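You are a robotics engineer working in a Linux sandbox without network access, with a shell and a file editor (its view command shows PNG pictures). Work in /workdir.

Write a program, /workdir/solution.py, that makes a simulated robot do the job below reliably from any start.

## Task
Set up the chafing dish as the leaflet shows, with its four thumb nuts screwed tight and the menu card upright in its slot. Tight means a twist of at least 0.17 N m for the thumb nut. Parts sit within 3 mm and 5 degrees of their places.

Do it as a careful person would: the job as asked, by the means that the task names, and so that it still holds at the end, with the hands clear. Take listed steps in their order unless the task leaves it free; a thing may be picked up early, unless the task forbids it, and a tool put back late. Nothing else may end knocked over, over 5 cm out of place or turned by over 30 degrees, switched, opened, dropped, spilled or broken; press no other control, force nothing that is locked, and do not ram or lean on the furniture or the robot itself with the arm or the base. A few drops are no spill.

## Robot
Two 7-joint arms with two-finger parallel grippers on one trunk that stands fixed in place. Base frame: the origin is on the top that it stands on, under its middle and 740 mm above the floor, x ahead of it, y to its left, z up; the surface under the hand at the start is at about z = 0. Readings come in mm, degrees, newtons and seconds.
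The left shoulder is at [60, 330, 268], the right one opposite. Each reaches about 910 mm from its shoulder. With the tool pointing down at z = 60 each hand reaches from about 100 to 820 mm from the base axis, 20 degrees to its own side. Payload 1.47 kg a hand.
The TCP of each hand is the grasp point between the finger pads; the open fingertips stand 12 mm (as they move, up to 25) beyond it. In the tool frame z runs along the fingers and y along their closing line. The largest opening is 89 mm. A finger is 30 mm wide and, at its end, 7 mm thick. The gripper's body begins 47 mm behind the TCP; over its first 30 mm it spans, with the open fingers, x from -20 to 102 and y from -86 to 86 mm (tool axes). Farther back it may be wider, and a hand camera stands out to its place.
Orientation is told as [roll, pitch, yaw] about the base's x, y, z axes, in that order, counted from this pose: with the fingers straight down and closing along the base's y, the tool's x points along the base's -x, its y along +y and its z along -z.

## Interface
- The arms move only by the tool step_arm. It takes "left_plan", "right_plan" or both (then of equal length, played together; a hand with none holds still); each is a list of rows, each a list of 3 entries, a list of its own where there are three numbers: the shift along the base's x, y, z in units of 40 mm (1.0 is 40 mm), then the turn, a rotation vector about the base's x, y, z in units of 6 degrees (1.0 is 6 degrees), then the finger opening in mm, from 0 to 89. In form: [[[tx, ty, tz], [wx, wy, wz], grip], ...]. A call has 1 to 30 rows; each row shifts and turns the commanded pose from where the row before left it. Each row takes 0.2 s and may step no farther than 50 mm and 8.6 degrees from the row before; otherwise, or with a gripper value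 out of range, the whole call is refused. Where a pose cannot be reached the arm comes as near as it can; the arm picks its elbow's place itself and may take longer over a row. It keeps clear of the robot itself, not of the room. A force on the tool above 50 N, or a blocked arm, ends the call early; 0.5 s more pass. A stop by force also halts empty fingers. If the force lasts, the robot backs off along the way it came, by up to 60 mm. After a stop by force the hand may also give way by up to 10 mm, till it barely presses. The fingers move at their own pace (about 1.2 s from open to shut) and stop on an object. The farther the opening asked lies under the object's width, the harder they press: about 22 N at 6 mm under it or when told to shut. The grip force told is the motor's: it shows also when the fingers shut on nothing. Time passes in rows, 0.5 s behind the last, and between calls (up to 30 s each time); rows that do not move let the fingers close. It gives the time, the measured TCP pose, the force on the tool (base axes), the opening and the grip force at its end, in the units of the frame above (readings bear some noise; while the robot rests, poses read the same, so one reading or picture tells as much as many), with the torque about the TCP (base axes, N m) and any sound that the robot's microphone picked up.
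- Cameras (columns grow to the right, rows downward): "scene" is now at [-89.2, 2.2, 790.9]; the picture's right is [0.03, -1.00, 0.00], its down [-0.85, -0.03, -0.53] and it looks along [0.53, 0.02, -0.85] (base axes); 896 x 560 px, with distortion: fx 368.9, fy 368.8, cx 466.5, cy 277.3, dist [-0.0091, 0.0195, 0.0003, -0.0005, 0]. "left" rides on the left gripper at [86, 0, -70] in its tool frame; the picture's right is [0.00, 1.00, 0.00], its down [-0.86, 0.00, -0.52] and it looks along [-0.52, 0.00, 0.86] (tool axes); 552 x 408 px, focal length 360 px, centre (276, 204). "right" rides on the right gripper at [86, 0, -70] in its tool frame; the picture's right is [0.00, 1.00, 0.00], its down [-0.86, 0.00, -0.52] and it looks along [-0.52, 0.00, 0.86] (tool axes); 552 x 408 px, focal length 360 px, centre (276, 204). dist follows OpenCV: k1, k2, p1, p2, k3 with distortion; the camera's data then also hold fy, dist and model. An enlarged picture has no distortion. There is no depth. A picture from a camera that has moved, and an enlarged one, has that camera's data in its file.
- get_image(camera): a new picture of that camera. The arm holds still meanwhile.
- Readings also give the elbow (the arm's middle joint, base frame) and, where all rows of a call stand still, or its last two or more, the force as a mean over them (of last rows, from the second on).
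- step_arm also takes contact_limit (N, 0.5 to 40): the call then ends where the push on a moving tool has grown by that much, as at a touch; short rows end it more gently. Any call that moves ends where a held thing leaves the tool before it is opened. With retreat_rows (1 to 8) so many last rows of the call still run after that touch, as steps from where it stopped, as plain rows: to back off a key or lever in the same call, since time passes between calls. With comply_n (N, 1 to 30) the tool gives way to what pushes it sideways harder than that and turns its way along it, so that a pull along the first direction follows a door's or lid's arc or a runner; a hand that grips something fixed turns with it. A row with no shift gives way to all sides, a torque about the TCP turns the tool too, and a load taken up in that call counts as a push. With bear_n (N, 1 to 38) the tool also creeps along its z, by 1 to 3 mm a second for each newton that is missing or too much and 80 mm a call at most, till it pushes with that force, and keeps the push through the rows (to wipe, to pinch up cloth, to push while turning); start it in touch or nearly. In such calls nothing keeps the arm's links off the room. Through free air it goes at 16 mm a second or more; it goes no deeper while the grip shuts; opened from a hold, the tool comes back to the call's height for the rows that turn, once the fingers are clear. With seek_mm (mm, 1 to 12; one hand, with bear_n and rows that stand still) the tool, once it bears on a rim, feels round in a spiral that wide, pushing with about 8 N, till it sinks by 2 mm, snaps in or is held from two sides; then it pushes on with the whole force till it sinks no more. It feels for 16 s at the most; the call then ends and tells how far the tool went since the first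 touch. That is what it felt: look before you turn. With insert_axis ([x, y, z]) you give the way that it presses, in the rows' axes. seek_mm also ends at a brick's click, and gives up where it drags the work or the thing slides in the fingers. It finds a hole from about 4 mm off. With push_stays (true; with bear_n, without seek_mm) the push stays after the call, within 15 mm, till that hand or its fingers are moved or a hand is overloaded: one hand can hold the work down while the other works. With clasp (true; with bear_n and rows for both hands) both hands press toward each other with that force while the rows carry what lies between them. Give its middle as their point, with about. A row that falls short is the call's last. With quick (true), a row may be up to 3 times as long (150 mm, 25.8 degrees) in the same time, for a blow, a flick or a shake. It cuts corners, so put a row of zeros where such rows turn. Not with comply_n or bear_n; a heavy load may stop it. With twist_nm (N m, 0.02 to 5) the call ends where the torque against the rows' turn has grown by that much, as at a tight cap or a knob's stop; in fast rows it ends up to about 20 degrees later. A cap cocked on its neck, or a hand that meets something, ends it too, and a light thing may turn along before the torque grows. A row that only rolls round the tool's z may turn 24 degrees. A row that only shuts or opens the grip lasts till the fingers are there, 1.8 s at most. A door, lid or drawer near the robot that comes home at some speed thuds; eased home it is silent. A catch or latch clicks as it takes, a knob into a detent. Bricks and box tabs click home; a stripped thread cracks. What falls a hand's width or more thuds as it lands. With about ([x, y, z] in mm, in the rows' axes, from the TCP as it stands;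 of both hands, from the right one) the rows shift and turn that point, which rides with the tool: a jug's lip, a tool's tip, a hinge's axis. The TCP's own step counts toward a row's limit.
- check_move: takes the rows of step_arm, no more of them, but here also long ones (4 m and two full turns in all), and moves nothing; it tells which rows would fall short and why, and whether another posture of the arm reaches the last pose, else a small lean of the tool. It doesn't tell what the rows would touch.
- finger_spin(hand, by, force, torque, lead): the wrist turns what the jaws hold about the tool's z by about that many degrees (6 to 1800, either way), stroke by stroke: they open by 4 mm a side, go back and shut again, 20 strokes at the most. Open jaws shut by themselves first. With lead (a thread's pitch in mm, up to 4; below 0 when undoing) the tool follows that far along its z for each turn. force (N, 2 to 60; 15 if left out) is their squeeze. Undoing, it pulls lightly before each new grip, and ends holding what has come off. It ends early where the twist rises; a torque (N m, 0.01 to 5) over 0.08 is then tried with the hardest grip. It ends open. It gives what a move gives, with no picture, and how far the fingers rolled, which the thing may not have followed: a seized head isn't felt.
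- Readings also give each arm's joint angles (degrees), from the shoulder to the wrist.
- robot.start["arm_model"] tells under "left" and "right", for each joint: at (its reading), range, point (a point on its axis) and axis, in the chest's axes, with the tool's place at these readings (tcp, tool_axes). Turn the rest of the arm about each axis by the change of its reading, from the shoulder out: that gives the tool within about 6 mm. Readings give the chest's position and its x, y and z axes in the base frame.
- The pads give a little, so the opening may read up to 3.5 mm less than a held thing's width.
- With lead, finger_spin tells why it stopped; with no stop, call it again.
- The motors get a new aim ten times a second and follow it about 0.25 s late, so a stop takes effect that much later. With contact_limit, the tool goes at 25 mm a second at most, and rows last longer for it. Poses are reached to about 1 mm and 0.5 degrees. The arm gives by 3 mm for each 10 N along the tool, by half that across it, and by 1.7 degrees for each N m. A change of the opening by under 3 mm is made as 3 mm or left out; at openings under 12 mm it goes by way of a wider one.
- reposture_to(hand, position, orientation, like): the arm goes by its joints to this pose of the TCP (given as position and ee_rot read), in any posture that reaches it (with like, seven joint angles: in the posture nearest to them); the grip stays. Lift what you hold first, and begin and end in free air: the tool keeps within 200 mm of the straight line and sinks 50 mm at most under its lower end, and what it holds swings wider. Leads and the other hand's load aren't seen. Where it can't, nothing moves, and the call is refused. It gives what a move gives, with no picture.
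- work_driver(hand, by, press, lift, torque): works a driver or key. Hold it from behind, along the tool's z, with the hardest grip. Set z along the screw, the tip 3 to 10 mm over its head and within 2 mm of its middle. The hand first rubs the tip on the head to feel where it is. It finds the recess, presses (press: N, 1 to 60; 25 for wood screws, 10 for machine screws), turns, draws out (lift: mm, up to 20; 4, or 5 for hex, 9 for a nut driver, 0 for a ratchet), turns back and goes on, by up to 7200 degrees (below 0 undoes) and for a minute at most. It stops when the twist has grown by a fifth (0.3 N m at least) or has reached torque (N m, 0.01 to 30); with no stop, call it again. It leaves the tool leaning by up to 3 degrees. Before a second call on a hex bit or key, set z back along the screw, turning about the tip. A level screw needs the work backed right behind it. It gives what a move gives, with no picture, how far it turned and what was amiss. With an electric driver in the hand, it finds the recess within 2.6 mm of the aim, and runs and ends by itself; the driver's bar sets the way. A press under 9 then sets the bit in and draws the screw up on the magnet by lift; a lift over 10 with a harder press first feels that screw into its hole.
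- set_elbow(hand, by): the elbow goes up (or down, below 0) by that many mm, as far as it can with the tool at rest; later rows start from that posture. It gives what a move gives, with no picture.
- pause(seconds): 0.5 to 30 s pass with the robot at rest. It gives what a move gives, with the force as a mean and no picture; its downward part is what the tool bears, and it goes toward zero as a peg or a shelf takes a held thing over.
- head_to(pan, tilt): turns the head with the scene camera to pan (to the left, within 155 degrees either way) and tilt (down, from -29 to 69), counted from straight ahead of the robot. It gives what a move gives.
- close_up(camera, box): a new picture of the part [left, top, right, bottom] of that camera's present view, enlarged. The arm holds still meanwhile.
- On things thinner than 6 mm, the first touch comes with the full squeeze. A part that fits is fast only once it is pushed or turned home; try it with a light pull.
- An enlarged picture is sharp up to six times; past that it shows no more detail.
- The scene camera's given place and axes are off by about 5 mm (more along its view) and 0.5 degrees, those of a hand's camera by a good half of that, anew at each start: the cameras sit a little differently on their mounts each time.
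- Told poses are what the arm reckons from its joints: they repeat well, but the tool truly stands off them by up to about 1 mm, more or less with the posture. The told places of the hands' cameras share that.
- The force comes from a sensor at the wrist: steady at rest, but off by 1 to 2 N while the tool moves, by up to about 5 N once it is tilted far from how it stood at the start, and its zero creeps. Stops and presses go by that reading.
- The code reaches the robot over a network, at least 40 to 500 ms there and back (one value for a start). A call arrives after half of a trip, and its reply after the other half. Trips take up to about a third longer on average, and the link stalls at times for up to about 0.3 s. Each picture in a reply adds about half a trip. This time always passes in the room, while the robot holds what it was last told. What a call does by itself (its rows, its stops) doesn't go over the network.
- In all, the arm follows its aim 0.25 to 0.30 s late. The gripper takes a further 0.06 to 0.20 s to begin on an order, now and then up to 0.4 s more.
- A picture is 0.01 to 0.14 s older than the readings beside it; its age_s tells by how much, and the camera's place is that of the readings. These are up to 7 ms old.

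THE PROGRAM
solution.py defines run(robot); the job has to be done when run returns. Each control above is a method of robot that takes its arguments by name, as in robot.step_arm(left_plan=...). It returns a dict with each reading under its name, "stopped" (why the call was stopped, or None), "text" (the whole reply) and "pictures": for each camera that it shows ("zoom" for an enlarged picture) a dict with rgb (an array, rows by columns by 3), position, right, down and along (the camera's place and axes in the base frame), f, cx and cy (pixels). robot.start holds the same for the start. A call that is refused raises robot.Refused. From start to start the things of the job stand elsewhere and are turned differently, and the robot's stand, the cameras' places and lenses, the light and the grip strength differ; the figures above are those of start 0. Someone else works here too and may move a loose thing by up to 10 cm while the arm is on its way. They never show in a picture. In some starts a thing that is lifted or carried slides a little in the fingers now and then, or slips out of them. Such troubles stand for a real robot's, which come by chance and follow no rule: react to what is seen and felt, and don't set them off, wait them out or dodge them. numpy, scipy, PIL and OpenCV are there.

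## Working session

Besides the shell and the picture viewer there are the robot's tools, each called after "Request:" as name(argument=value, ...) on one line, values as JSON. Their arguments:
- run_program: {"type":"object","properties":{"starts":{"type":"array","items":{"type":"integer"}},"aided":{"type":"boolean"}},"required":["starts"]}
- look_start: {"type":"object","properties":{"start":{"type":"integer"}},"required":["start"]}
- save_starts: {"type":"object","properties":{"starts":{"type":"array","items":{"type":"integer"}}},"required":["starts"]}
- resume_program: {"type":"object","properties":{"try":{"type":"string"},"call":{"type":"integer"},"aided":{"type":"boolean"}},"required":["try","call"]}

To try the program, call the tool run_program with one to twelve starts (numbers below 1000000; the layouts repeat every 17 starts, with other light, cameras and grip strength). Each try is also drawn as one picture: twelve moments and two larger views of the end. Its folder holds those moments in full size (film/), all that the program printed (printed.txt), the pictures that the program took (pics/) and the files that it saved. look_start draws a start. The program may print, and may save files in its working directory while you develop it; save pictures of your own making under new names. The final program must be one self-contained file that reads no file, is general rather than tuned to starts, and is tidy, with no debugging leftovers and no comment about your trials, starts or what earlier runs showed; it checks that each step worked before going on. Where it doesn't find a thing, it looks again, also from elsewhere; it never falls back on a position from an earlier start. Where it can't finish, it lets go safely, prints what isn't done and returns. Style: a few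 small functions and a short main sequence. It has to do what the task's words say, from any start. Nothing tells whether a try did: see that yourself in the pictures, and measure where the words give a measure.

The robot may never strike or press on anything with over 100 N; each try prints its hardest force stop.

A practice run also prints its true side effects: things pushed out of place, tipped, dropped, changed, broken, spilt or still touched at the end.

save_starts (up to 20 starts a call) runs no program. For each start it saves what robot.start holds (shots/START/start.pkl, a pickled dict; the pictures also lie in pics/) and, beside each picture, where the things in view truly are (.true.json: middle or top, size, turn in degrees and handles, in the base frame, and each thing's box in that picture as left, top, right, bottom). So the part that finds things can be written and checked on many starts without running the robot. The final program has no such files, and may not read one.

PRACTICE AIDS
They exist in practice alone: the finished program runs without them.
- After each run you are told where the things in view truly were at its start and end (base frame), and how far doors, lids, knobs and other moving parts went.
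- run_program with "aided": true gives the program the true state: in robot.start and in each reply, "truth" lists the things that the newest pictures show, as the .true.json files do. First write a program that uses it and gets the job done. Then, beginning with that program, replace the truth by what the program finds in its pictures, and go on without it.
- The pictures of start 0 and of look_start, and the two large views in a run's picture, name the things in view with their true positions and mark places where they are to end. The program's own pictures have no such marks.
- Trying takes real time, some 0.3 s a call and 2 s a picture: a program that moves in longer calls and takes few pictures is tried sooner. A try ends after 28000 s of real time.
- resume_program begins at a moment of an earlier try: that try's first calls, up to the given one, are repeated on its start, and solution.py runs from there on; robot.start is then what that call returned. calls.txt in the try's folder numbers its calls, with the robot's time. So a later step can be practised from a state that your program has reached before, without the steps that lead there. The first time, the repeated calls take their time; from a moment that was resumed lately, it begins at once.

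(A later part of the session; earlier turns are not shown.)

```bash
cd /workdir && cat src/a_geometry* src/b_parts* src/c_vision*
```

```text
"""Sets up the chafing dish in the leaflet's order.

Parts are found by fitting their edges in the pictures, carried along paths that are checked against
a model of the table, set down by touch and then looked at again. Units: mm, degrees, newtons.
"""
from contextlib import suppress
from dataclasses import dataclass, field, replace
from itertools import product
from operator import attrgetter, itemgetter

import cv2
import numpy as np
from scipy.ndimage import gaussian_filter1d
from scipy.spatial.transform import Rotation


class Trouble(Exception):
    """A step didn't work out."""


class Refusal(Trouble):
    """The robot refused a call."""


# ---------------------------------------------------------------- poses

EYE = np.eye(4)
DOWN = np.diag([-1.0, 1, -1, 1])
CORNERS = list(product((-1, 1), (-1, 1)))
inv, norm = np.linalg.inv, np.linalg.norm


def pose(x=0, y=0, z=0, yaw=0, pitch=0, roll=0):
    T = np.eye(4)
    T[:3, :3] = Rotation.from_euler("xyz", [roll, pitch, yaw], degrees=True).as_matrix()
    T[:3, 3] = x, y, z
    return T


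def from_axes(x, y, z, origin):
    T = np.eye(4)
    T[:3] = np.transpose([x, y, z, origin])
    return T


def from_twist(twist):
    return from_axes(*cv2.Rodrigues(np.radians(twist[3:]))[0].T, twist[:3])


def apply(T, points):
    return np.asarray(points) @ T[:3, :3].T + T[:3, 3]


def shifted(T, x=0, y=0, z=0):
    T = T.copy()
    T[:3, 3] += x, y, z
    return T


def turn_between(A, B):
    """The rotation vector, in base axes, that turns pose A into pose B."""
    return np.degrees(cv2.Rodrigues(B[:3, :3] @ A[:3, :3].T)[0].ravel())


def distance(A, B):
    return norm(A[:3, 3] - B[:3, 3])


def heading(vector):
    return np.degrees(np.arctan2(vector[1], vector[0]))


def lean(T):
    return np.degrees(np.arccos(np.clip(T[2, 2], -1, 1)))


# ---------------------------------------------------------------- the kit

GREY, YELLOW = 0, 1


def edge_rows(points, tangents, sign, channel):
    """Edge samples; sign tells whether the inside is higher (1) or lower (-1) in the channel, or either (0)."""
    tangents = tangents / norm(tangents, axis=1)[:, None]
    return np.c_[points, tangents, np.full(len(points), sign), np.full(len(points), channel)]


def outline(corners, count, sign, channel=GREY):
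    """Samples spread evenly round a polygon that runs anticlockwise as the camera sees it."""
    sides = np.roll(corners, -1, 0) - corners
    lengths = norm(sides, axis=1)
    along = (np.arange(count) + 0.5) / count * lengths.sum()
    i = np.searchsorted(lengths.cumsum(), along)
    part = 1 - (lengths.cumsum()[i] - along) / lengths[i]
    return edge_rows(corners[i] + part[:, None] * sides[i], sides[i], sign, channel)


def oblong(width, depth, z, x=0, y=0):
    return np.array([[x + a * width / 2, y + b * depth / 2, z] for a, b in ((-1, -1), (1, -1), (1, 1), (-1, 1))])


def slim_outline(width, depth, z, sign, channel=GREY, y=0):
    """Samples round a slim oblong, with enough of them on its ends."""
    return outline(oblong(2 * depth, depth, z, y=y), 24, sign, channel) * np.r_[width / depth / 2, np.ones(7)]


def circle(radius, z, x=0, y=0):
    a = np.radians(np.arange(0, 360, 10))
    return np.c_[x + radius * np.cos(a), y + radius * np.sin(a), np.full(len(a), z)]


def rounded(width, depth, z, radius):
    ring = circle(radius, z)
    return ring + np.sign(ring.round(6)) * [width / 2 - radius, depth / 2 - radius, 0]


def block(width, depth, foot, top, x=0, y=0, frame=EYE):
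    return frame @ pose(x, y, (foot + top) / 2), np.array([width, depth, top - foot]) / 2


def disc(radius, foot, top, x=0):
    return [block(1.9 * radius, 1.1 * radius, foot, top, frame=pose(x, yaw=yaw)) for yaw in (0, 60, 120)]


def walls(width, depth, thick, foot, top, x=0, y=0):
    return ([block(thick, depth, foot, top, x + s * (width - thick) / 2, y) for s in (-1, 1)]
            + [block(width, thick, foot, top, x, y + s * (depth - thick) / 2) for s in (-1, 1)])


@dataclass(eq=False)
class Hold:
    """A way to take a part: the tool's pose in the part's frame, and the width between the pads."""
    grasp: np.ndarray
    width: float
    cost: float
    berth: float = 14                               # the fingers come down open by this much more


@dataclass(eq=False)
class Kind:
    name: str
    size: float
    period: int                                     # it looks the same after this turn; 0 if round
    edges: list
    solids: list
    hulls: list = field(default_factory=list)       # convex bodies seen by their silhouettes
    holds: list = field(default_factory=list)
    drags: list = field(default_factory=list)       # holds for sliding it along
    twins: list = field(default_factory=list)       # poses in which it looks nearly the same
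    topples: int = 40                               # the most that it may lean after a fall
    droop: float = 0                                # how far its free end may sag in the fingers
    vague: float = 1                                # its true edges may lie this far from the ones given
    tint: float = -1                                # the least yellowness of its middle

    @property
    def box(self):
        """The middle and the half sizes of a box round it."""
        corners = Part(self, EYE).corners
        return (corners.min(0) + corners.max(0)) / 2, np.ptp(corners, axis=0) / 2

    @property
    def span(self):
        return 2 * norm(self.box[1])


@dataclass(eq=False)
class Part:
    kind: Kind
    pose: np.ndarray
    base: "Part" = None                             # the part that it sits in or on
    lost: bool = False
    nudges: int = 0

    @property
    def root(self):
        return self.base.root if self.base else self

    @property
    def solids(self):
        return [(self.pose @ frame, half) for frame, half in self.kind.solids]

    @property
    def corners(self):
        return np.vstack([apply(frame, list(product(*zip(-half, half)))) for frame, half in self.solids])

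    @property
    def middle(self):
        return apply(self.pose, self.kind.box[0])

    def moved(self, move):
        return Part(self.kind, move @ self.pose)


def turns_of(kind):
    """The turns about its upright axis after which a part looks the same."""
    return range(0, 360, kind.period or 15)


def nearest_like(kind, T, near):
    """Of the poses in which a part looks as it does at T, the one that is turned least from `near`."""
    return min((T @ pose(yaw=yaw) for yaw in turns_of(kind)), key=lambda like: norm(turn_between(like, near)))


def fingertip(gap):
    """How far the fingertips stand beyond the TCP at this opening."""
    return np.sqrt(55 ** 2 - (gap / 2 - 9) ** 2) - 30


def pad_reach(tilt):
    """How far a tilted pad reaches under its middle."""
    return 15 * (abs(np.cos(np.radians(tilt))) + abs(np.sin(np.radians(tilt))))


def hold_at(pads, width, cost):
    return Hold(pads @ DOWN @ pose(z=15 - fingertip(width)), width, cost)


def from_above(x, y, low, yaw, width, cost=0):
    """Holds at several tilts, in which the fingers reach down to the level `low`."""
    return [hold_at(pose(x, y, low + pad_reach(tilt), yaw, tilt), width, cost + 0.8 * abs(tilt))
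            for tilt in range(-48, 49, 12)]


def all_round(low, width, step=15, cost=0):
    return [hold for yaw in range(0, 360, step) for hold in from_above(0, 0, low, yaw, width, cost)]


def both_ways(x, y, low, yaw, width, cost=0):
    return [hold for s in (-1, 1) for flip in (0, 180) for hold in from_above(s * x, s * y, low, yaw + flip, width, cost)]


def slanted(levels, tilt, width):
    """Holds that keep the fingers off the table when the part lies on its +x side."""
    return [hold_at(pose(min(0, width / 2 - 1 - pad_reach(tilt)), 0, z, 0, tilt + more) @ pose(yaw=flip), width,
                    45 + 4 * i + abs(more) / 2)
            for i, z in enumerate(levels) for more in (0, -8, 8) for flip in (0, 180)]


def varied(holds, move=EYE, cost=0, berth=14):
    return [Hold(move @ hold.grasp, hold.width, hold.cost + cost, berth) for hold in holds]


def tight(holds, move=EYE, cost=0):
    """The holds, and at a higher cost the same with the fingers barely open."""
    return varied(holds, move, cost) + varied(holds, move, cost + 25, 8)


def lying(width, levels, length=None):
    """Holds for taking a part that lies on its +x side out of a tight place: across it, or by its ends."""
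    low = max(1.5, width / 2 - 10)
    holds = both_ways(0, 0, low, 0, width)[:18] + (both_ways(0, 0, low, 90, length)[:18] if length else [])
    return [hold for z in levels for hold in tight(holds, pose(width / 2, 0, z, pitch=-90), 100 + abs(z - levels[0]))]


def upside_down(level, width, height):
    """Holds for a round part that stands on its head: for laying it on its side, or else for taking it away."""
    return ([hold for yaw in range(0, 360, 30) for hold in varied(slanted([level], -135, width), pose(yaw=yaw))]
            + tight(all_round(0.4 * height, width, 30), pose(z=height, roll=180), 100))


SOCKETS = [(137 * a, 60 * b) for a, b in CORNERS]
BOARD = pose(roll=60) @ pose(y=151.5)
FLANGE = outline(oblong(236, 166, 46), 140, 1)
KNURL = np.vstack([edge_rows(circle(12.4, z), circle(0, 1), 0, GREY) for z in (2.5, 5, 7.5, 10)]
                  + [outline(circle(radius, 0), 24, 0) for radius in (2.8, 3.5, 4.2)])
CAN_UPENDED = pose(z=39.5, roll=180)

TRAY = Kind(
    "burner tray", 310, 360,
    edges=[outline(oblong(310, 202, 12, y=-11), 144, 1), slim_outline(80, 12.8, 24, 1, YELLOW, -102)]
    + [outline(oblong(16.6, 16.6, 34, x, y), 8, -1) for x, y in SOCKETS]
    + [outline(circle(30.5, 24, x), 12, -1) for x in (-55, 55)],
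    solids=[block(310, 202, 0, 12, y=-11)] + walls(80, 12.8, 4, 12, 24, y=-102)
    + [wall for x, y in SOCKETS for wall in walls(24.6, 24.6, 4, 12, 34, x, y)],
    drags=both_ways(0, 0, 14, 90, 56), twins=[pose(y=-22, yaw=180)])
CAN = Kind(
    "fuel can", 58, 0,
    edges=[outline(circle(27.75, 39.8), 36, 0), outline(circle(29.4, 4.5), 32, -1, YELLOW),
           outline(circle(29.4, 35), 32, 1, YELLOW)],
    solids=disc(29, 0, 40),
    holds=all_round(17, 58) + slanted([21], -90, 58) + lying(58, [21], 42) + upside_down(4, 58, 42), topples=100)
LEG = Kind(
    "leg", 60, 90,
    edges=[outline(oblong(15.7, 15.7, 100), 20, 0)],
    hulls=[(np.r_[oblong(15.8, 15.8, 0), oblong(15.8, 15.8, 100)], 40, 0, GREY),
           (np.r_[circle(3.1, 104), circle(3.1, 120.2), circle(2.1, 121.2)], 12, 0, GREY)],
    solids=[block(16, 16, 0, 100), block(6, 6, 100, 121)],
    holds=all_round(64, 16, 90) + all_round(79, 16, 90, 6) + slanted([80, 95, 62], -45, 16)
    + slanted([50, 25, 75], -90, 16) + lying(16, [50, 30, 70, 10, 90]),
    twins=[pose(yaw=30), pose(yaw=60), pose(z=100, roll=180)], topples=120)
FRAME = Kind(
    "pan frame", 306, 180,
    edges=[outline(oblong(306, 178, 12), 160, 1), outline(oblong(223, 153, 12), 120, -1)]
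    + [outline(circle(3.9, 12, x, y), 8, -1) for x, y in SOCKETS],
    solids=[block(41.5, 178, 0, 12, x=s * 132.25) for s in (-1, 1)]
    + [block(223, 12.5, 0, 12, y=s * 82.75) for s in (-1, 1)],
    holds=[hold for (low, cost), off in product(((-8, 0), (0.7, 4)), (0, -12, 12))
           for hold in both_ways(132.25, off, low, 90, 41.5, cost + 2 * abs(off))
           + both_ways(off, 82.75, low, 0, 12.5, cost + 2 * abs(off) + 50)],
    drags=[hold for off in (0, -30, 30, -60, 60) for hold in both_ways(132.25, off, 3, 90, 41.5, abs(off) / 6)],
    topples=64)
NUT = Kind(
    "thumb nut", 25, 0,
    edges=[outline(circle(10.65, 17.25), 16, 0), outline(circle(12.15, 12.45), 16, 0), outline(circle(4.4, 0), 12, 0)],
    hulls=[(np.r_[circle(12.3, 0), circle(12.3, 12.45), circle(10.65, 17.25), circle(3, 20)], 32, 1, YELLOW)],
    solids=disc(12.5, 0, 12.5) + disc(10.7, 12.5, 17.5),
    holds=all_round(2.5, 24.5) + slanted([18], -45, 24.5) + slanted([7], -90, 24.5) + lying(24.5, [10], 20)
    + upside_down(-2.5, 24.5, 20),
    twins=[pose(z=20, roll=180)], topples=180, tint=0.33)
PAN = Kind(
    "water pan", 236, 180,
    edges=[FLANGE[abs(FLANGE[:, 1]) > 26], outline(rounded(215.4, 145.4, 46, 5), 100, -1)],
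    solids=walls(220, 150, 3, 0, 43) + walls(236, 166, 11, 43, 46) + [block(220, 150, 0, 3)]
    + [block(4, 50, 46, 70, x=s * 116) for s in (-1, 1)],
    holds=both_ways(116, 0, 48, 90, 4),
    drags=both_ways(116, 0, 48, 90, 4) + both_ways(0, 77.5, 34, 0, 11, 10), topples=88, droop=70)
DISH = Kind(
    "food dish", 138, 180,
    edges=[outline(rounded(95, 131, 63.5, 7), 56, -1)],
    hulls=[(np.r_[rounded(99, 135, 4, 9), rounded(101.5, 137.5, 63.5, 10)], 72, 1, GREY)],
    solids=walls(102, 138, 3.5, 0, 64) + [block(102, 138, 0, 3)],
    holds=both_ways(49, 0, 46, 90, 4) + both_ways(0, 67, 46, 0, 4, 30)
    + [hold for a, b in CORNERS for hold in from_above(49 * a, 43 * b, 46, 90 * b, 4, 8)],
    drags=both_ways(0, 67, 50, 0, 4), topples=88)
LID = Kind(
    "dish lid", 138, 180,
    edges=[outline(oblong(100, 138, 10.5), 72, 1)],
    hulls=[(np.r_[circle(12, 20), circle(12, 30)], 20, -1, GREY)],
    solids=[block(100, 138, 8, 11), block(90, 126, 0, 8)] + disc(12, 11, 31),
    holds=all_round(14, 24), drags=all_round(14, 24), topples=64)
CARD = Kind(
    "menu card", 70, 180,
    edges=[slim_outline(69, 4, 55, 1)],
    hulls=[(np.r_[oblong(70, 4, 0), oblong(70, 4, 55)], 48, 1, GREY)],
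    solids=[block(70, 4, 0, 55)],
    holds=varied(all_round(43, 4, 180) + all_round(46, 4, 180, 10) + all_round(49, 4, 180, 30), berth=30))
RACK = Kind(
    "rack", 320, 360,
    edges=[outline(oblong(190, 36, 25, x=-75), 60, 1), outline(oblong(130, 36, 5, x=85), 40, 1)],
    solids=[block(320, 36, 0, 5, x=-10), block(190, 36, 5, 25, x=-75), block(86, 18, 5, 17, x=95)],
    twins=[pose(-150, yaw=180)])
EASEL, TIPPED_EASEL = EASELS = [Kind(
    "leaflet", 426, 360,
    edges=[outline(apply(T @ BOARD, oblong(426, 304, 0)), 72, 1), outline(apply(T, oblong(426, 192, 3, y=96.5)), 48, 1)],
    solids=[block(426, 304, -3, 0, frame=T @ BOARD), block(426, 192, 0, 3, y=96.5, frame=T)],
    vague=6) for T in (pose(y=-96.5), pose(y=-132, roll=-98.9) @ pose(y=-193))]

IN_RACK = [Part(CARD, pose(95, 0, 5))] + [Part(LEG, pose(-50 * i, 0, 5)) for i in range(4)]
KIT = {TRAY: 1, RACK: 1, FRAME: 1, PAN: 1, DISH: 2, LID: 2, CAN: 2, NUT: 4}


# ---------------------------------------------------------------- seeing

ON_TABLE = np.array([30, 30, 0.01, 0.01, 0.01, 15])
NEAR = np.array([3, 3, 0.01, 0.01, 0.01, 1])
STILL = NEAR / 3
ROUGH = np.array([30, 30, 4, 0.5, 0.5, 15])
ANY_WAY = np.array([15, 15, 15, 10, 10, 10])
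FIXED = np.full(6, 1e-4)
QUALITY = attrgetter("quality")


def blocked(points, eye, solids):
    """Which points are hidden from the eye by these boxes."""
    if not solids:
        return np.zeros(len(points), bool)
    frames, half = np.array([s[0] for s in solids]), np.array([s[1] for s in solids])[..., None] - 0.6
    back = frames[:, :3, :3].transpose(0, 2, 1)
    start, ray = back @ (points.T - frames[:, :3, 3:]), back @ (eye - points).T + 1e-9
< truncated lines 370-385 >
...     warm, blue = smooth[..., :2].mean(2), smooth[..., 2]
        self.channels = np.array([rgb.mean(2), (warm - blue) / (warm + blue + 12)])
        self.size = np.array(rgb.shape[1::-1])

    def project(self, points):
        local = (points - self.pose[:3, 3]) @ self.pose[:3, :3]
        return local[..., :2] / np.maximum(local[..., 2:], 1) * self.f + self.centre

    def scale(self, points):
        """Pixels to the mm at these points."""
        return self.f / np.maximum((points - self.pose[:3, 3]) @ self.pose[:3, 2], 1)

    def sightline(self, pixel, levels):
        """The points at these levels that show at the pixel."""
        ray = self.pose[:3, :3] @ np.r_[(pixel - self.centre) / self.f, 1]
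        return self.pose[:3, 3] + np.outer((levels - self.pose[2, 3]) / ray[2], ray)

    def inside(self, pixels, rim=4):
        return ((pixels > rim) & (pixels < self.size - rim)).all(-1)

    def values(self, channel, points):
        pixels = (self.project(points) - 0.5).astype("f")[None]
        return cv2.remap(self.channels[channel], pixels, None, cv2.INTER_LINEAR, borderMode=cv2.BORDER_REPLICATE)[0]

    def tint(self, part):
        """The yellowness of the picture where the part's middle is."""
        return np.median(self.values(YELLOW, (part.corners + 2 * part.corners.mean(0)) / 3))

    def faces(self, points, normals, share, solids):
        """Which points of a surface are in view and turned to the camera by at least this cosine."""
        views = self.pose[:3, 3] - points
        turned = (views * normals).sum(1) > share * norm(views, axis=1) * norm(normals, axis=1)
        return turned & ~blocked(points, self.pose[:3, 3], self.fingers + solids)

    def edges(self, parts, solids=()):
        """The parts' unhidden edge samples: points, pixels, inward normals in the picture, signs, channels."""
        eye, samples = self.pose[:3, 3], []
        for part in parts:
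            T, rows = part.pose, np.vstack(part.kind.edges or [np.zeros((0, 8))])
            rows = [rows[~blocked(apply(T, rows[:, :3]), eye, part.solids)]]
            for corners, count, sign, channel in part.kind.hulls:
                order = cv2.convexHull(self.project(apply(T, corners)).astype("f"), clockwise=True, returnPoints=False)
                rows.append(outline(corners[order.ravel()], count, sign, channel))
            rows = np.vstack(rows)
            rows[:, :3], rows[:, 3:6] = apply(T, rows[:, :3]), rows[:, 3:6] @ T[:3, :3].T
            rows[:, 6] *= np.where((T[2, 3] > 6) & (rows[:, 7] == GREY), 0.25, 1)
            others = [solid for other in parts if other is not part for solid in other.solids]
            samples.append(rows[~blocked(rows[:, :3], eye, self.fingers + list(solids) + others)])
        rows = np.vstack(samples)
        pixels = self.project(rows[:, :3])
        along = self.project(rows[:, :3] + rows[:, 3:6]) - pixels
        normals = along[:, ::-1] * [1, -1] / (norm(along, axis=1)[:, None] + 1e-9)
        return rows[:, :3], pixels, normals, rows[:, 6], rows[:, 7].astype(int)

    def match(self, parts, reach, solids):
        """For each edge sample in view: how far (mm) along its normal the picture shows an edge, if at all."""
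        sample = self.edges(parts, solids)
        points, pixels, normals, signs, channels = [a[self.inside(sample[1])] for a in sample]
        if not len(points):
            return points, normals, np.zeros(0), np.zeros(0, bool)
        scale = self.scale(points)
        span = np.clip(reach * scale, 2, 45)[:, None]
        steps = np.arange(-int(span.max() + 3), int(span.max() + 3) + 0.1, 0.5)
        sideways = normals[:, ::-1] * [-1, 1]
        profile = np.zeros((len(points), len(steps)))
        for aside, channel in product((-3, -1.5, 0, 1.5, 3), set(channels)):
            grid = (pixels + aside * sideways - 0.5)[:, None] + steps[:, None] * normals[:, None]
            values = cv2.remap(self.channels[channel], grid.astype("f"), None, cv2.INTER_LINEAR,
                               borderMode=cv2.BORDER_REPLICATE)
            profile += values * (channels == channel)[:, None] / 5
        slope = 2 * gaussian_filter1d(profile, 1.6, axis=1, order=1)
        slope = slope * signs[:, None] + abs(slope) * (1 - abs(signs[:, None]))
        strength = slope / np.where(channels[:, None] == GREY, 0.03 * (profile + 25), 0.008)
        peak = (slope >= np.roll(slope, 1, 1)) & (slope >= np.roll(slope, -1, 1)) & (abs(steps) <= span)
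        merit = peak * (strength > 1) * np.sqrt(np.maximum(slope, 0)) * np.exp(-(steps / span) ** 2)
        i, k = np.arange(len(points)), merit.argmax(1).clip(1, len(steps) - 2)
        before, at, after = slope[i, k - 1], slope[i, k], slope[i, k + 1]
        offset = steps[k] + 0.25 * (before - after) / np.minimum(before - 2 * at + after, -1e-9)
        return points, normals, offset / scale, merit[i, k] > 0

    def direction_maps(self, slack, ignored=()):
        """Edge strength within `slack` pixels, for each channel: 16 directions, then 16 of either sign."""
        maps = []
        for image, floor in ((np.log(self.channels[GREY] + 15), 0.035), (self.channels[YELLOW], 0.02)):
            gy, gx = np.gradient(cv2.GaussianBlur(image, (0, 0), max(0.8, slack / 3)))
            size = np.hypot(gx, gy) + 1e-9
            weight = size ** 2 / (size ** 2 + (floor / max(1, slack / 3)) ** 2)
            kernel = np.ones((2 * round(slack) + 1,) * 2, "u1")
            signed = []
            for a in np.arange(16) * np.pi / 8:
                facing = ((gx * float(np.cos(a)) + gy * float(np.sin(a))) / size - 0.7).clip(0) / 0.3
                near = cv2.dilate((255 * facing * weight).astype("u1"), kernel)
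                signed.append(cv2.blur(near, kernel.shape))
            maps += signed + [np.maximum(signed[k], signed[k - 8]) for k in range(16)]
        blind = np.pad(np.zeros(self.size[::-1] - 2, "u1"), 1, constant_values=1)
        for corners in ignored:
            cv2.fillConvexPoly(blind, cv2.convexHull(self.project(corners).astype("i4")), 1)
        return np.where(blind, np.uint8(60), maps)


@dataclass
class Fit:
    move: np.ndarray
    quality: float                                  # the share of the edge samples in view that the pictures show
    count: int
    mount: np.ndarray


def fit(parts, pictures, spread=ON_TABLE, axes=None, solids=(), reach=6, mount_spread=FIXED):
    """The move, of about `spread` along and about `axes`, that lays the parts' edges on the pictures' edges."""
    axes = pose(*parts[0].pose[:3, 3]) if axes is None else axes
    move, mount = EYE, inv(pictures[0].told) @ pictures[0].pose
    prior, x = 1.0 / np.r_[spread, mount_spread] ** 2, np.zeros(12)
    if not parts[0].kind.period and lean(parts[0].pose) < 45:
        prior[5] = 1e6
    for span in np.geomspace(reach, parts[0].kind.vague, 7):
        rows, misses, hits, ways = [], [], [], []
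        for picture in pictures:
            points, normals, offset, found = picture.match([p.moved(move) for p in parts], span, solids)
            hits.append(found & (abs(offset) < np.maximum(0.7 * span, 1.1 / picture.scale(points))))
            seen = apply(inv(picture.pose), points)
            pull = np.c_[normals, -(normals * seen[:, :2]).sum(1) / seen[:, 2]]
            push = pull @ picture.pose[:3, :3].T @ axes[:3, :3]
            arm = apply(inv(axes), points) - x[:3]
            ways.append(push[:, :2] / (norm(push[:, :2], axis=1)[:, None] + 1e-9))
            rows.append(np.c_[push, np.radians(np.cross(arm, push)), -pull, -np.radians(np.cross(seen, pull))][found])
            misses.append(offset[found])
        J, miss, step = np.vstack(rows), np.concatenate(misses), np.zeros(12)
        for softness in (1, 0.5, 0.3, 0.3):
            weight = 2 / (1 + ((miss - J @ step) / (softness * span)) ** 2) ** 2
            step = np.linalg.solve(J.T * weight @ J + np.diag(prior), J.T @ (weight * miss) - prior * x)
        x += step
        move = axes @ from_twist(x[:6]) @ inv(axes)
        if mount_spread is not FIXED:
            for picture in pictures:
                picture.pose = picture.told @ mount @ from_twist(x[6:])
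    hits, ways = np.concatenate(hits), np.vstack(ways)
    worst = np.linalg.eigvals(np.linalg.solve(ways.T @ ways + 3 * np.eye(2), ways.T * hits @ ways + 1.2 * np.eye(2))).real
    return Fit(move, min(hits.sum() / (len(hits) + 3), 1.6 * worst.min()), len(hits), mount @ from_twist(x[6:]))


def best_fit(best, parts, starts, enough, *arguments):
    """The best of a first fit and those begun at these moves, which are tried until one is good enough."""
    for start in starts:
        if best.quality < enough:
            found = fit([part.moved(start) for part in parts], *arguments)
            found.move = found.move @ start
            best = max(best, found, key=QUALITY)
    return best


def likeness(picture, maps, parts, shifts):
    """How well the picture's edges suit the parts, for each of the shifts."""
    points, _, normals, signs, channels = [a[::1 + len(a) // 80] for a in picture.edges(parts)]
    way = np.round(np.arctan2(normals[:, 1], normals[:, 0]) * 8 / np.pi + 8 * (signs < 0)).astype(int) % 16
    seen, moves = apply(inv(picture.pose), points).astype("f"), (shifts @ picture.pose[:3, :3]).astype("f")
    x, y, z = seen.T[:, None] + moves.T[..., None]
    u, v = [(a / z.clip(1) * picture.f + int(centre)).clip(0, int(size) - 1).astype(int)
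            for a, centre, size in zip((x, y), picture.centre, picture.size)]
    return maps[32 * channels + 16 * (abs(signs) < 1) + way, v, u].sum(1) / (len(points) + 3)


def search(parts, picture, area, count, ignored=()):
    """The likeliest places for a group of parts, given at the origin, within area = (x0, x1, y0, y1)."""
    kind = parts[0].kind
    step = np.clip(kind.size / 25, 2, 10)
    middle = np.array([np.mean(area[:2]), np.mean(area[2:]), 0])
    maps = picture.direction_maps(np.clip(0.6 * step * picture.scale(middle), 1, 9), ignored)
    period = kind.period if lean(parts[0].pose) < 1 else 360
    tile = np.arange(-15, 16) * step
    shifts = np.array(list(product(tile, tile, [0])))
    found, best = [], []
    for x, y in product(*[np.arange(low + tile[-1], high + tile[-1], 31 * step) for low, high in (area[:2], area[2:])]):
        if picture.inside(picture.project(apply(pose(x, y), tile[-1] * oblong(2, 2, 0))), -60).any():
            for yaw in np.arange(0, period or 1, np.degrees(2 * step / kind.size)):
                score = likeness(picture, maps, [part.moved(pose(x, y, 0, yaw)) for part in parts], shifts)
                found += [(score[i], x + shifts[i, 0], y + shifts[i, 1], yaw) for i in np.argsort(score)[:-40:-1]]
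    for _, x, y, yaw in sorted(found, reverse=True)[:3000]:
        if len(best) < count and all(np.hypot(x - a, y - b) > step + 10 or 4 < abs(yaw - c) < period - 4
                                     for a, b, c in best):
            best.append((x, y, yaw))
    return [pose(x, y, 0, yaw) @ twin for x, y, yaw in best for twin in [EYE] + kind.twins]


def attitudes(kind):
    """Turns that cover the ways in which a fallen part may lie."""
    step = np.clip(1500 / kind.span, 8, 20)
    for tilt in np.linspace(0, kind.topples, round(kind.topples / step) + 1):
        spins = kind.period if kind.topples < 90 or not tilt else 0
        for towards in np.linspace(0, 360, int(360 * np.sin(np.radians(tilt)) / step) + 1, endpoint=False):
            for spin in np.arange(0, spins or 1, step):
                yield pose(yaw=towards, pitch=tilt) @ pose(yaw=spin)


def search_anyhow(kind, pictures, point, count=16):
    """The likeliest poses of a part that lies anyhow on the first picture's line of sight to the point."""
    first, step, centred = pictures[0], max(2.2, kind.span / 30), pose(*-kind.box[0])
    along = first.sightline(first.project(point), np.arange(5, 190, 0.8 * step)) - point
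    across = step * np.array(list(product(range(-10, 11), repeat=2))) @ first.pose[:3, :2].T
    maps = [picture.direction_maps(np.clip(0.8 * step * picture.scale(point), 1, 12)) for picture in pictures]
    parts = [Part(kind, pose(*point) @ turn @ centred) for turn in attitudes(kind)]
    rough = sorted([(likeness(first, maps[0], [part], across), part) for part in parts], key=lambda pair: -pair[0].max())
    found, best = [], []
    for score, part in rough[:1200]:
        shifts = (across[np.argsort(score)[-10:], None] + along).reshape(-1, 3)
        score = sum(likeness(picture, one, [part], shifts) for picture, one in zip(pictures, maps))
        score *= part.corners[:, 2].min() + shifts[:, 2] > -1.5 * step
        found.append((score.max(), shifted(part.pose, *shifts[score.argmax()])))
    for _, T in sorted(found, key=lambda pair: -pair[0])[:20 * count]:
        corners = Part(kind, T).corners
        if len(best) < count and all(abs(corners - Part(kind, other).corners).max() > 2.5 * step for other in best):
            best.append(T)
    return [T @ twin for T in best for twin in [EYE] + kind.twins]


def tumbled(kind, T):
    """Poses of a small part that has its middle as at T, but lies in other ways."""
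    middle, ahead = Part(kind, T).middle, heading(T[:3, 2])
    ways = product((0, 45, 90, 140, 180), range(0, 360, 30)) if kind is NUT else product(range(0, 121, 15), [0])
    return [pose(*middle, ahead + yaw, tilt) @ pose(*-kind.box[0]) @ twin
            for tilt, yaw in ways if tilt % 180 or not yaw for twin in [EYE] + kind.twins]


def grain(picture, nut, solids):
    """How well lines in the picture run as the nut's grooves and the rim of its hole would."""
    points, view = apply(nut.pose, KNURL[:, :3]), picture.pose[:3, 3] - nut.middle
    across = np.cross(KNURL[:, 3:6] @ nut.pose[:3, :3].T, view)
    across /= norm(across, axis=1)[:, None] + 1e-9
    ripple, wrong = [abs([1, -2, 1] @ np.log([picture.values(GREY, points + k * step) + 15 for k in (-1, 0, 1)]))
                     for step in (across, np.cross(across, view / norm(view)))]
    return ((ripple - wrong) / (ripple + wrong + 0.2) - 0.05) @ picture.faces(points, points - nut.middle, 0.6, solids)


def lettering(picture, can, solids):
    """How much paler the can's label is along its bold line than where that would be if the can were upended."""
    ring = np.vstack([circle(29.4, z) for z in range(23, 28)])
    bold, plain = apply(can.pose, ring), apply(can.pose, ring * [1, 1, -1] + CAN_UPENDED[:3, 3])
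    shown = picture.faces(bold, (bold + plain) / 2 - can.middle, 0.25, solids)
    shown &= picture.faces(plain, (bold + plain) / 2 - can.middle, 0.25, solids)
    return (picture.values(YELLOW, bold) - picture.values(YELLOW, plain)) @ shown


def differences(before, after):
    """Where two pictures from the same place differ."""
    grey = np.log((after.channels[GREY] + 20) / (before.channels[GREY] + 20))
    change = abs(grey - np.median(grey)) + 2 * abs(after.channels[YELLOW] - before.channels[YELLOW])
    return cv2.GaussianBlur(change, (0, 0), 1.5) > 0.2
```

```bash
cd /workdir && sed -n 15,36p src/c_vision.py; cat src/d_reach* src/e_robot*
```

```text
        return np.zeros(len(points), bool)
    frames, half = np.array([s[0] for s in solids]), np.array([s[1] for s in solids])[..., None] - 0.6
    back = frames[:, :3, :3].transpose(0, 2, 1)
    start, ray = back @ (points.T - frames[:, :3, 3:]), back @ (eye - points).T + 1e-9
    a, b = (-half - start) / ray, (half - start) / ray
    enter, leave = np.minimum(a, b).max(1), np.maximum(a, b).min(1)
    return ((enter < leave) & (enter > 0) & (enter < 1)).any(0)


class Picture:
    """An undistorted picture, as a grey and a yellowness channel, with its camera."""

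    def __init__(self, data, mount=EYE, fingers=()):
        self.told = from_axes(data["right"], data["down"], data["along"], data["position"])
        self.pose = self.told @ mount
        self.f, self.centre = data["f"], np.array([data["cx"], data["cy"]])
        self.fingers = list(fingers)
        rgb = data["rgb"].astype("f")
        smooth = cv2.GaussianBlur(rgb, (0, 0), 1)
        warm, blue = smooth[..., :2].mean(2), smooth[..., 2]
        self.channels = np.array([rgb.mean(2), (warm - blue) / (warm + blue + 12)])
        self.size = np.array(rgb.shape[1::-1])
# ---------------------------------------------------------------- the arms' shape and reach

SIDES = {"left": -1, "right": 1}
CAMERA = from_axes([0, 1, 0], [-0.8563, 0, -0.5165], [-0.5165, 0, 0.8563], [86, 0, -70])
LINKS = np.array([[0, 0, 0], [0, 0, 293], [52.5, 0, 0], [-77.5, 0, 342.5], [0, 0, 0], [-76, 0, 97], [0, 0, 150]])
LIMITS = np.array([[-150, -100, -150, 38, -150, 8, -166], [150, 110, 150, 170, 150, 170, 166]])
TOOL = 7
ARM_BALLS = np.array(                               # link, place in the link's frame, radius
    [[1, 0, y, z, radius] for y, radius in ((0, 60), (38, 64), (72, 68)) for z in (0, 35, 70, 100)]
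    + [[1, 0, 0, z, 55] for z in range(140, 300, 40)]
    + [[3, 0, y, 0, 62] for y in (-40, 40)]
    + [[3, -77.5, 0, z, 58] for z in range(20, 340, 50)]
    + [[5, 0, y, 0, 55] for y in (-35, 35)]
    + [[5, -76, 0, z, 55] for z in (0, 45, 90)])
FURNITURE = [block(3000, 3000, -50, 0), block(70, 60, 0, 900, x=-10), block(90, 50, 230, 310, x=15)]
FURNITURE += [block(120, 120, 0, 155, 60, 330 * side) for side in (-1, 1)]


def link_frames(side, joints):
    """The frame of each joint, then that of the tool."""
    T, frames = shifted(EYE, 60, -330 * side, 268), []
    for i, angle in enumerate(np.radians(joints)):
        c, s, turn = np.cos(angle), np.sin(angle), np.eye(4)
        turn[:3, :3] = [[c, 0, s], [0, 1, 0], [-s, 0, c]] if i % 2 else [[c, -s * side, 0], [s * side, c, 0], [0, 0, 1]]
        frames.append(T @ turn)
        T = shifted(frames[-1], *frames[-1][:3, :3] @ LINKS[i])
    return np.array(frames + [T @ np.diag([-1.0, -1, 1, 1])])


def solve_joints(side, T, swivel, guess=None):
    """The joint angles for tool pose T with the third joint at `swivel`; None if out of reach."""
    wrist = apply(T, [0, 0, -247]) - [60, -330 * side, 268]
    if norm(wrist) > 725:
        return None
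    roll = side * (180 - (heading(-T[:3, 0]) - heading(wrist)) % 360)
    joints = np.array([side * heading(wrist) - 0.8 * swivel, 10, swivel, 100, 0, 70, roll] if guess is None else guess)
    free = [0, 1, 3, 4, 5, 6]
    for _ in range(30):
        frames = link_frames(side, joints)
        miss = np.r_[T[:3, 3] - frames[TOOL, :3, 3], 200 * np.radians(turn_between(frames[TOOL], T))]
        if abs(miss).max() < 0.05:
            if guess is None:
                joints[6] = (joints[6] + 180) % 360 - 180
            return joints if ((joints > LIMITS[0]) & (joints < LIMITS[1])).all() else None
        axes = np.array([frames[i, :3, 1] if i % 2 else side * frames[i, :3, 2] for i in free])
        J = np.vstack([np.cross(axes, frames[TOOL, :3, 3] - frames[free, :3, 3]).T, 200 * axes.T])
        step = np.degrees(np.linalg.solve(J.T @ J + 4 * np.eye(6), J.T @ miss))
        joints[free] += step * min(1, 25 / abs(step).max())
    return None


def raised(joints, angle):
    """The posture with the whole arm swung up about the shoulder."""
    return joints + angle * np.array([0, -1, 0, 0, 0, 1, 0])


def postures_along(path, strides):
    """Postures along a path, its first left out, no farther apart than these turns of the joints."""
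    return [joints for a, b in zip(path, path[1:]) if abs(a - b).max() > 0.3
            for joints in np.linspace(a, b, int((abs(a - b) / strides).max()) + 2)[1:]]


def backed(T, height):
    """Tool pose T drawn back by `height`, as straight up as the fingers can go along what they straddle."""
    up = np.array([0, 0, 1.0]) - T[2, 1] * T[:3, 1]
    return shifted(T, *up * height / norm(up))


def finger_solids(T, gap):
    tip, half = fingertip(gap), gap / 2
    return [block(width, thick, foot, top, y=s * (half + aside), frame=T) for s in (-1, 1)
            for width, thick, aside, foot, top in ((31, 8, 4, tip - 12, tip + 1), (33, 15, 7.5, -40, tip - 9),
                                                   (40, 50, 27, -60, tip - 36))]


def hand_balls(gap):
    tip, half = fingertip(gap), gap / 2
    finger = ([[x, half + 3.5, tip - z, 3.5] for x in (-11.5, -6, 0, 6, 11.5) for z in (3.5, 9)]
              + [[x, half + 6.5, tip - z, 6.5] for x in (-8.5, 0, 8.5) for z in (16, 24, 32)]
              + [[x, y, -55, 9] for x, y in ((-12, 22), (20, 22), (28, 6))]
              + [[x, half + 18, tip - 44, 11] for x in (-6, 6)]
              + [[0, 37 + 0.74 * half, -43, 17], [0, 28, -72, 25], [0, 15, -105, 37], [0, 12, -145, 42]])
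    balls = np.vstack([finger, np.multiply(finger, [1, -1, 1, 1]), [[84, 0, -78, 25], [50, 0, -100, 22]]])
    return np.c_[np.full(len(balls), TOOL), balls]


def points_in(solids):
    return np.vstack([apply(frame, list(product(*[np.linspace(-h, h, int(h // 14) + 2) for h in half])))
                      for frame, half in solids])


def load_balls(kind, carried):
    """Points all over a part that rides with the tool, and where they would be if it sagged."""
    points = points_in(Part(kind, carried).solids)
    sagged = points + np.outer(abs(points[:, 1]), [0, 0, kind.droop / kind.size])
    return np.array([[TOOL, *point, 0] for point in np.unique(np.r_[points, sagged], axis=0)])


def placed_balls(side, joints, balls):
    frames = link_frames(side, joints)
    frames[:TOOL, :, 1] *= side
    frames = frames[balls[:, 0].astype(int)]
    return np.einsum("nij,nj->ni", frames[:, :3, :3], balls[:, 1:4]) + frames[:, :3, 3], balls[:, 4]


class Room:
    """Boxes to keep clear of."""

    def __init__(self, solids):
        self.frames, self.half = np.array([s[0] for s in solids]), np.array([s[1] for s in solids])

    def clearance(self, centres, radii=0):
        local = (centres[None] - self.frames[:, None, :3, 3]) @ self.frames[:, :3, :3]
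        outside = np.maximum(abs(local) - self.half[:, None], 0)
        return (np.sqrt(np.einsum("ijk,ijk->ij", outside, outside).min(0)) - radii).min()


def gap_between(these, those):
    return min(Room(those).clearance(points_in(these)), Room(these).clearance(points_in(those)))


# ---------------------------------------------------------------- the robot

SWIVELS = (0, -20, 20, -30, -40, 40, -50, -60, 60)
STRIDE = np.array([60, 90, 70, 90, 50, 70, 110])     # the most that each joint turns in one move
PARKED = np.array([26, -16, -45, 105, -11, 85, 0.0])


@dataclass
class Access:
    """A way to a tool pose: the posture in which the arm arrives over it."""
    cost: float
    joints: np.ndarray


class Arm:
    def __init__(self, cell, name):
        self.cell, self.name, self.side = cell, name, SIDES[name]
        self.mount, self.opening, self.width = EYE, 89, 0
        self.load, self.carried = None, EYE             # the part in the hand, and its pose in the tool's frame

    def read(self, what):
        return np.array(self.cell.state[f"{self.name}_{what}"], float)

    @property
    def tool(self):
        return pose(*self.read("position"), *self.read("ee_rot")[::-1]) @ DOWN

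    @property
    def joints(self):
        return self.read("joint angles")

    @property
    def grips(self):
        return self.read("finger_gap") > self.width - 2.5

    @property
    def solids(self):
        balls = placed_balls(self.side, self.joints, np.vstack([ARM_BALLS, hand_balls(self.opening)[-8:]]))
        return [(shifted(EYE, *centre), np.full(3, 0.8 * radius)) for centre, radius in zip(*balls)]

    @property
    def fingers(self):
        return finger_solids(self.tool, self.read("finger_gap"))

    def room(self, but=()):
        others = [solid for arm in self.cell.arms if arm is not self for solid in arm.solids]
        return Room(FURNITURE + others + self.cell.solids(but=(self.load, *but)))

    def order(self, control, **arguments):
        reply = self.cell.call(control, **{name: value for name, value in arguments.items() if value is not None})
        if self.load:
            self.load.pose = self.tool @ self.carried
            if not self.grips:
                raise Trouble(f"the {self.load.kind.name} has slipped")
        return reply

    def slide(self, T, gap=None, pace=20, pivot=None, **options):
        """Takes the tool to pose T, the TCP or `pivot` going straight; tells why it was stopped, if it was."""
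        self.opening = self.opening if gap is None else float(np.clip(gap, 0, 89))
        shift, turn = T[:3, 3] - self.tool[:3, 3], turn_between(self.tool, T)
        count = int(np.clip(np.ceil(max(norm(shift) / pace, norm(turn) / 3)), 1, 30))
        if pivot is not None:
            shift, options["about"] = apply(T @ inv(self.tool), pivot) - pivot, (pivot - self.tool[:3, 3]).tolist()
        rows = [[(shift / 40 / count).tolist(), (turn / 6 / count).tolist(), self.opening]] * count
        return self.order("step_arm", **{f"{self.name}_plan": rows}, **options)["stopped"]

    def stay(self, count=1, gap=None, **options):
        """Rows that stand still, to work the fingers or to press."""
        self.opening = self.opening if gap is None else float(np.clip(gap, 0, 89))
        return self.order("step_arm", **{f"{self.name}_plan": [[[0, 0, 0], [0, 0, 0], self.opening]] * count}, **options)

    def access(self, T, gap, rise, room, margin=0.3):
        """The best posture for coming down to tool pose T from `rise` above it; None if there is none."""
        hand, play, ways = hand_balls(gap), np.inf, []
        for height in (0, rise / 4, rise / 2):
            play = min(play, room.clearance(apply(backed(T, height), hand[:, 1:4]), hand[:, 4]))
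            if play <= margin:
                return None
        for swivel in SWIVELS:
            low = solve_joints(self.side, T, swivel)
            high = None if low is None else solve_joints(self.side, backed(T, rise), swivel, low)
            if high is not None:
                free = min(room.clearance(*placed_balls(self.side, joints, ARM_BALLS)) for joints in (low, high))
                strain = max(0, 65 - min(low[3], high[3])) + max(0, abs(low[6]) - 120) / 3 + max(0, 30 - low[5])
                cramp = 6 * max(0, 2.5 - play) + max(0, 40 - free) / 2 + 8 * max(0, 12 - free)
                if free > -6:
                    ways.append(Access(abs(swivel) / 4 + strain / 2 + cramp, high))
                if free > 40:
                    break
        return min(ways, key=lambda way: way.cost, default=None)

    def route(self, goal):
        """Postures that lead from here to `goal`, with the hand and its load well clear of things; None if none do."""
        room, start = self.room(), self.joints
        hand = np.vstack([hand_balls(self.opening)] + ([load_balls(self.load.kind, self.carried)] if self.load else []))
        lifts = sorted(product((0, 3, 7, 12, 22, 40), repeat=2), key=sum)
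        for margin, rolls_late, (first, last) in product((25, 12, 3, -8), (False, True), lifts):
            balls = np.vstack([ARM_BALLS + [0, 0, 0, 0, min(margin, 0)], hand + [0, 0, 0, 0, max(margin, 1)]])
            unrolled = np.r_[goal[:6], start[6]] if rolls_late else goal
            path = [start, raised(start, first), raised(unrolled, last), raised(goal, last), goal]
            steps = list(enumerate(postures_along(path, [2.5] * 6 + [8])[:-1]))
            caught = room.clearance(*placed_balls(self.side, start, balls)) - 3 if margin < 0 else 0
            if all(room.clearance(*placed_balls(self.side, joints, balls)) > min(0, caught + 2 * i)
                   for i, joints in steps[::3] + steps):
                return postures_along(path, STRIDE)
        return None

    def reposture(self, joints, halvings=2):
        """Goes to the posture, in halves if the robot finds no way there in one go."""
        T = link_frames(self.side, joints)[TOOL]
        angles = Rotation.from_matrix((T @ DOWN)[:3, :3]).as_euler("xyz", degrees=True)
        try:
            stopped = self.order("reposture_to", hand=self.name, position=T[:3, 3].tolist(),
                                 orientation=angles.tolist(), like=joints.tolist())["stopped"]
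            if stopped:
                raise Trouble(f"the {self.name} arm was stopped: {stopped}")
        except Refusal:
            if not halvings:
                raise
            for half in ((self.joints + joints) / 2, joints):
                self.reposture(half, halvings - 1)

    def travel(self, goal):
        route = self.route(goal)
        if route is None:
            raise Trouble(f"the {self.name} arm has no free path")
        for joints in route:
            self.reposture(joints)

    @property
    def parked(self):
        return distance(self.tool, link_frames(self.side, PARKED)[TOOL]) < 10

    def park(self):
        if not self.parked:
            self.travel(PARKED)
            self.stay(gap=max(self.opening, 70))

    def look(self, points=None):
        """A picture from this hand, enlarged on the points if any are given."""
        box = zoom_box(self.tool @ CAMERA, 360, np.array([276, 204]), np.array([552, 408]), points)
        data = self.order("close_up", camera=self.name, box=box)["pictures"]["zoom"]
        return Picture(data, self.mount, self.fingers)

    def viewpoint(self, point, span, yaws=range(0, 360, 30), facing=(0, 0, 0)):
        """A posture that has the camera look down at the point from `span` away; None if there is none."""
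        room, ways = self.room(), []
        for slant, yaw in product((15, 30, 0, 45), yaws):
            eye = pose(*point, yaw, 31.1 - slant) @ DOWN @ CAMERA
            eye[:3, 3] = point - span * eye[:3, 2]
            way = self.access(eye @ inv(CAMERA), 89, 0, room)
            if way and room.clearance(*placed_balls(self.side, way.joints, hand_balls(89))) > 25:
                poor_view = abs(slant - 15) / 2 - 15 * pose(yaw=yaw)[:3, 0] @ facing
                ways.append((way.cost + poor_view + abs(way.joints - self.joints).max() / 20, way.joints))
        ways = sorted(ways, key=itemgetter(0))[:4]
        return next((joints for _, joints in ways if self.route(joints) is not None), None)


def zoom_box(eye, f, centre, size, points):
    """The part of a camera's view that holds the points."""
    if points is None:
        return [0, 0, *size.tolist()]
    local = apply(inv(eye), points)
    pixels = (local[:, :2] / np.maximum(local[:, 2:], 1) * f + centre).clip(0, size)
    half = size / 2 * np.clip(((np.ptp(pixels, axis=0) + 16) / size).max(), 0.25, 1)
    middle = ((pixels.min(0) + pixels.max(0)) / 2).clip(half, size - half)
    return [*(middle - half).tolist(), *(middle + half).tolist()]


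class Cell:
    """The robot, and what it knows of the things on the table."""

    def __init__(self, robot):
        self.robot, self.state, self.parts = robot, dict(robot.start), []
        self.arms = [Arm(self, name) for name in SIDES]
        self.mount, self.head = EYE, robot.start["pictures"]["scene"]
        self.before = None                              # the last picture of the table with nothing amiss
        self.spots = []                                 # the loose parts as they stood at first

    def call(self, control, **arguments):
        try:
            reply = getattr(self.robot, control)(**arguments)
        except self.robot.Refused as refusal:
            raise Refusal(f"{control} was refused: {refusal}") from None
        self.state.update(reply)
        return reply

    @property
    def tray(self):
        return self.of(TRAY)[0]

    def of(self, kind):
        return [part for part in self.parts if part.kind is kind]

    def group(self, part):
        """The parts that move as one with this part, the lowest first."""
        return [part.root] + [other for other in self.parts if other.base and other.root is part.root]

    def solids(self, but=()):
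        return [solid for part in self.parts if part not in but for solid in part.solids]

    def park(self, but=None):
        for arm in self.arms:
            if arm is not but:
                arm.park()

    def look(self, points):
        """A picture from the head, enlarged on the points."""
        head = self.head
        box = zoom_box(from_axes(head["right"], head["down"], head["along"], head["position"]), head["f"],
                       np.array([head["cx"], head["cy"]]), np.array(head["rgb"].shape[1::-1]), points)
        data = self.call("close_up", camera="scene", box=box)["pictures"]["zoom"]
        return Picture(data, self.mount, [solid for arm in self.arms for solid in arm.solids + arm.fingers])
```

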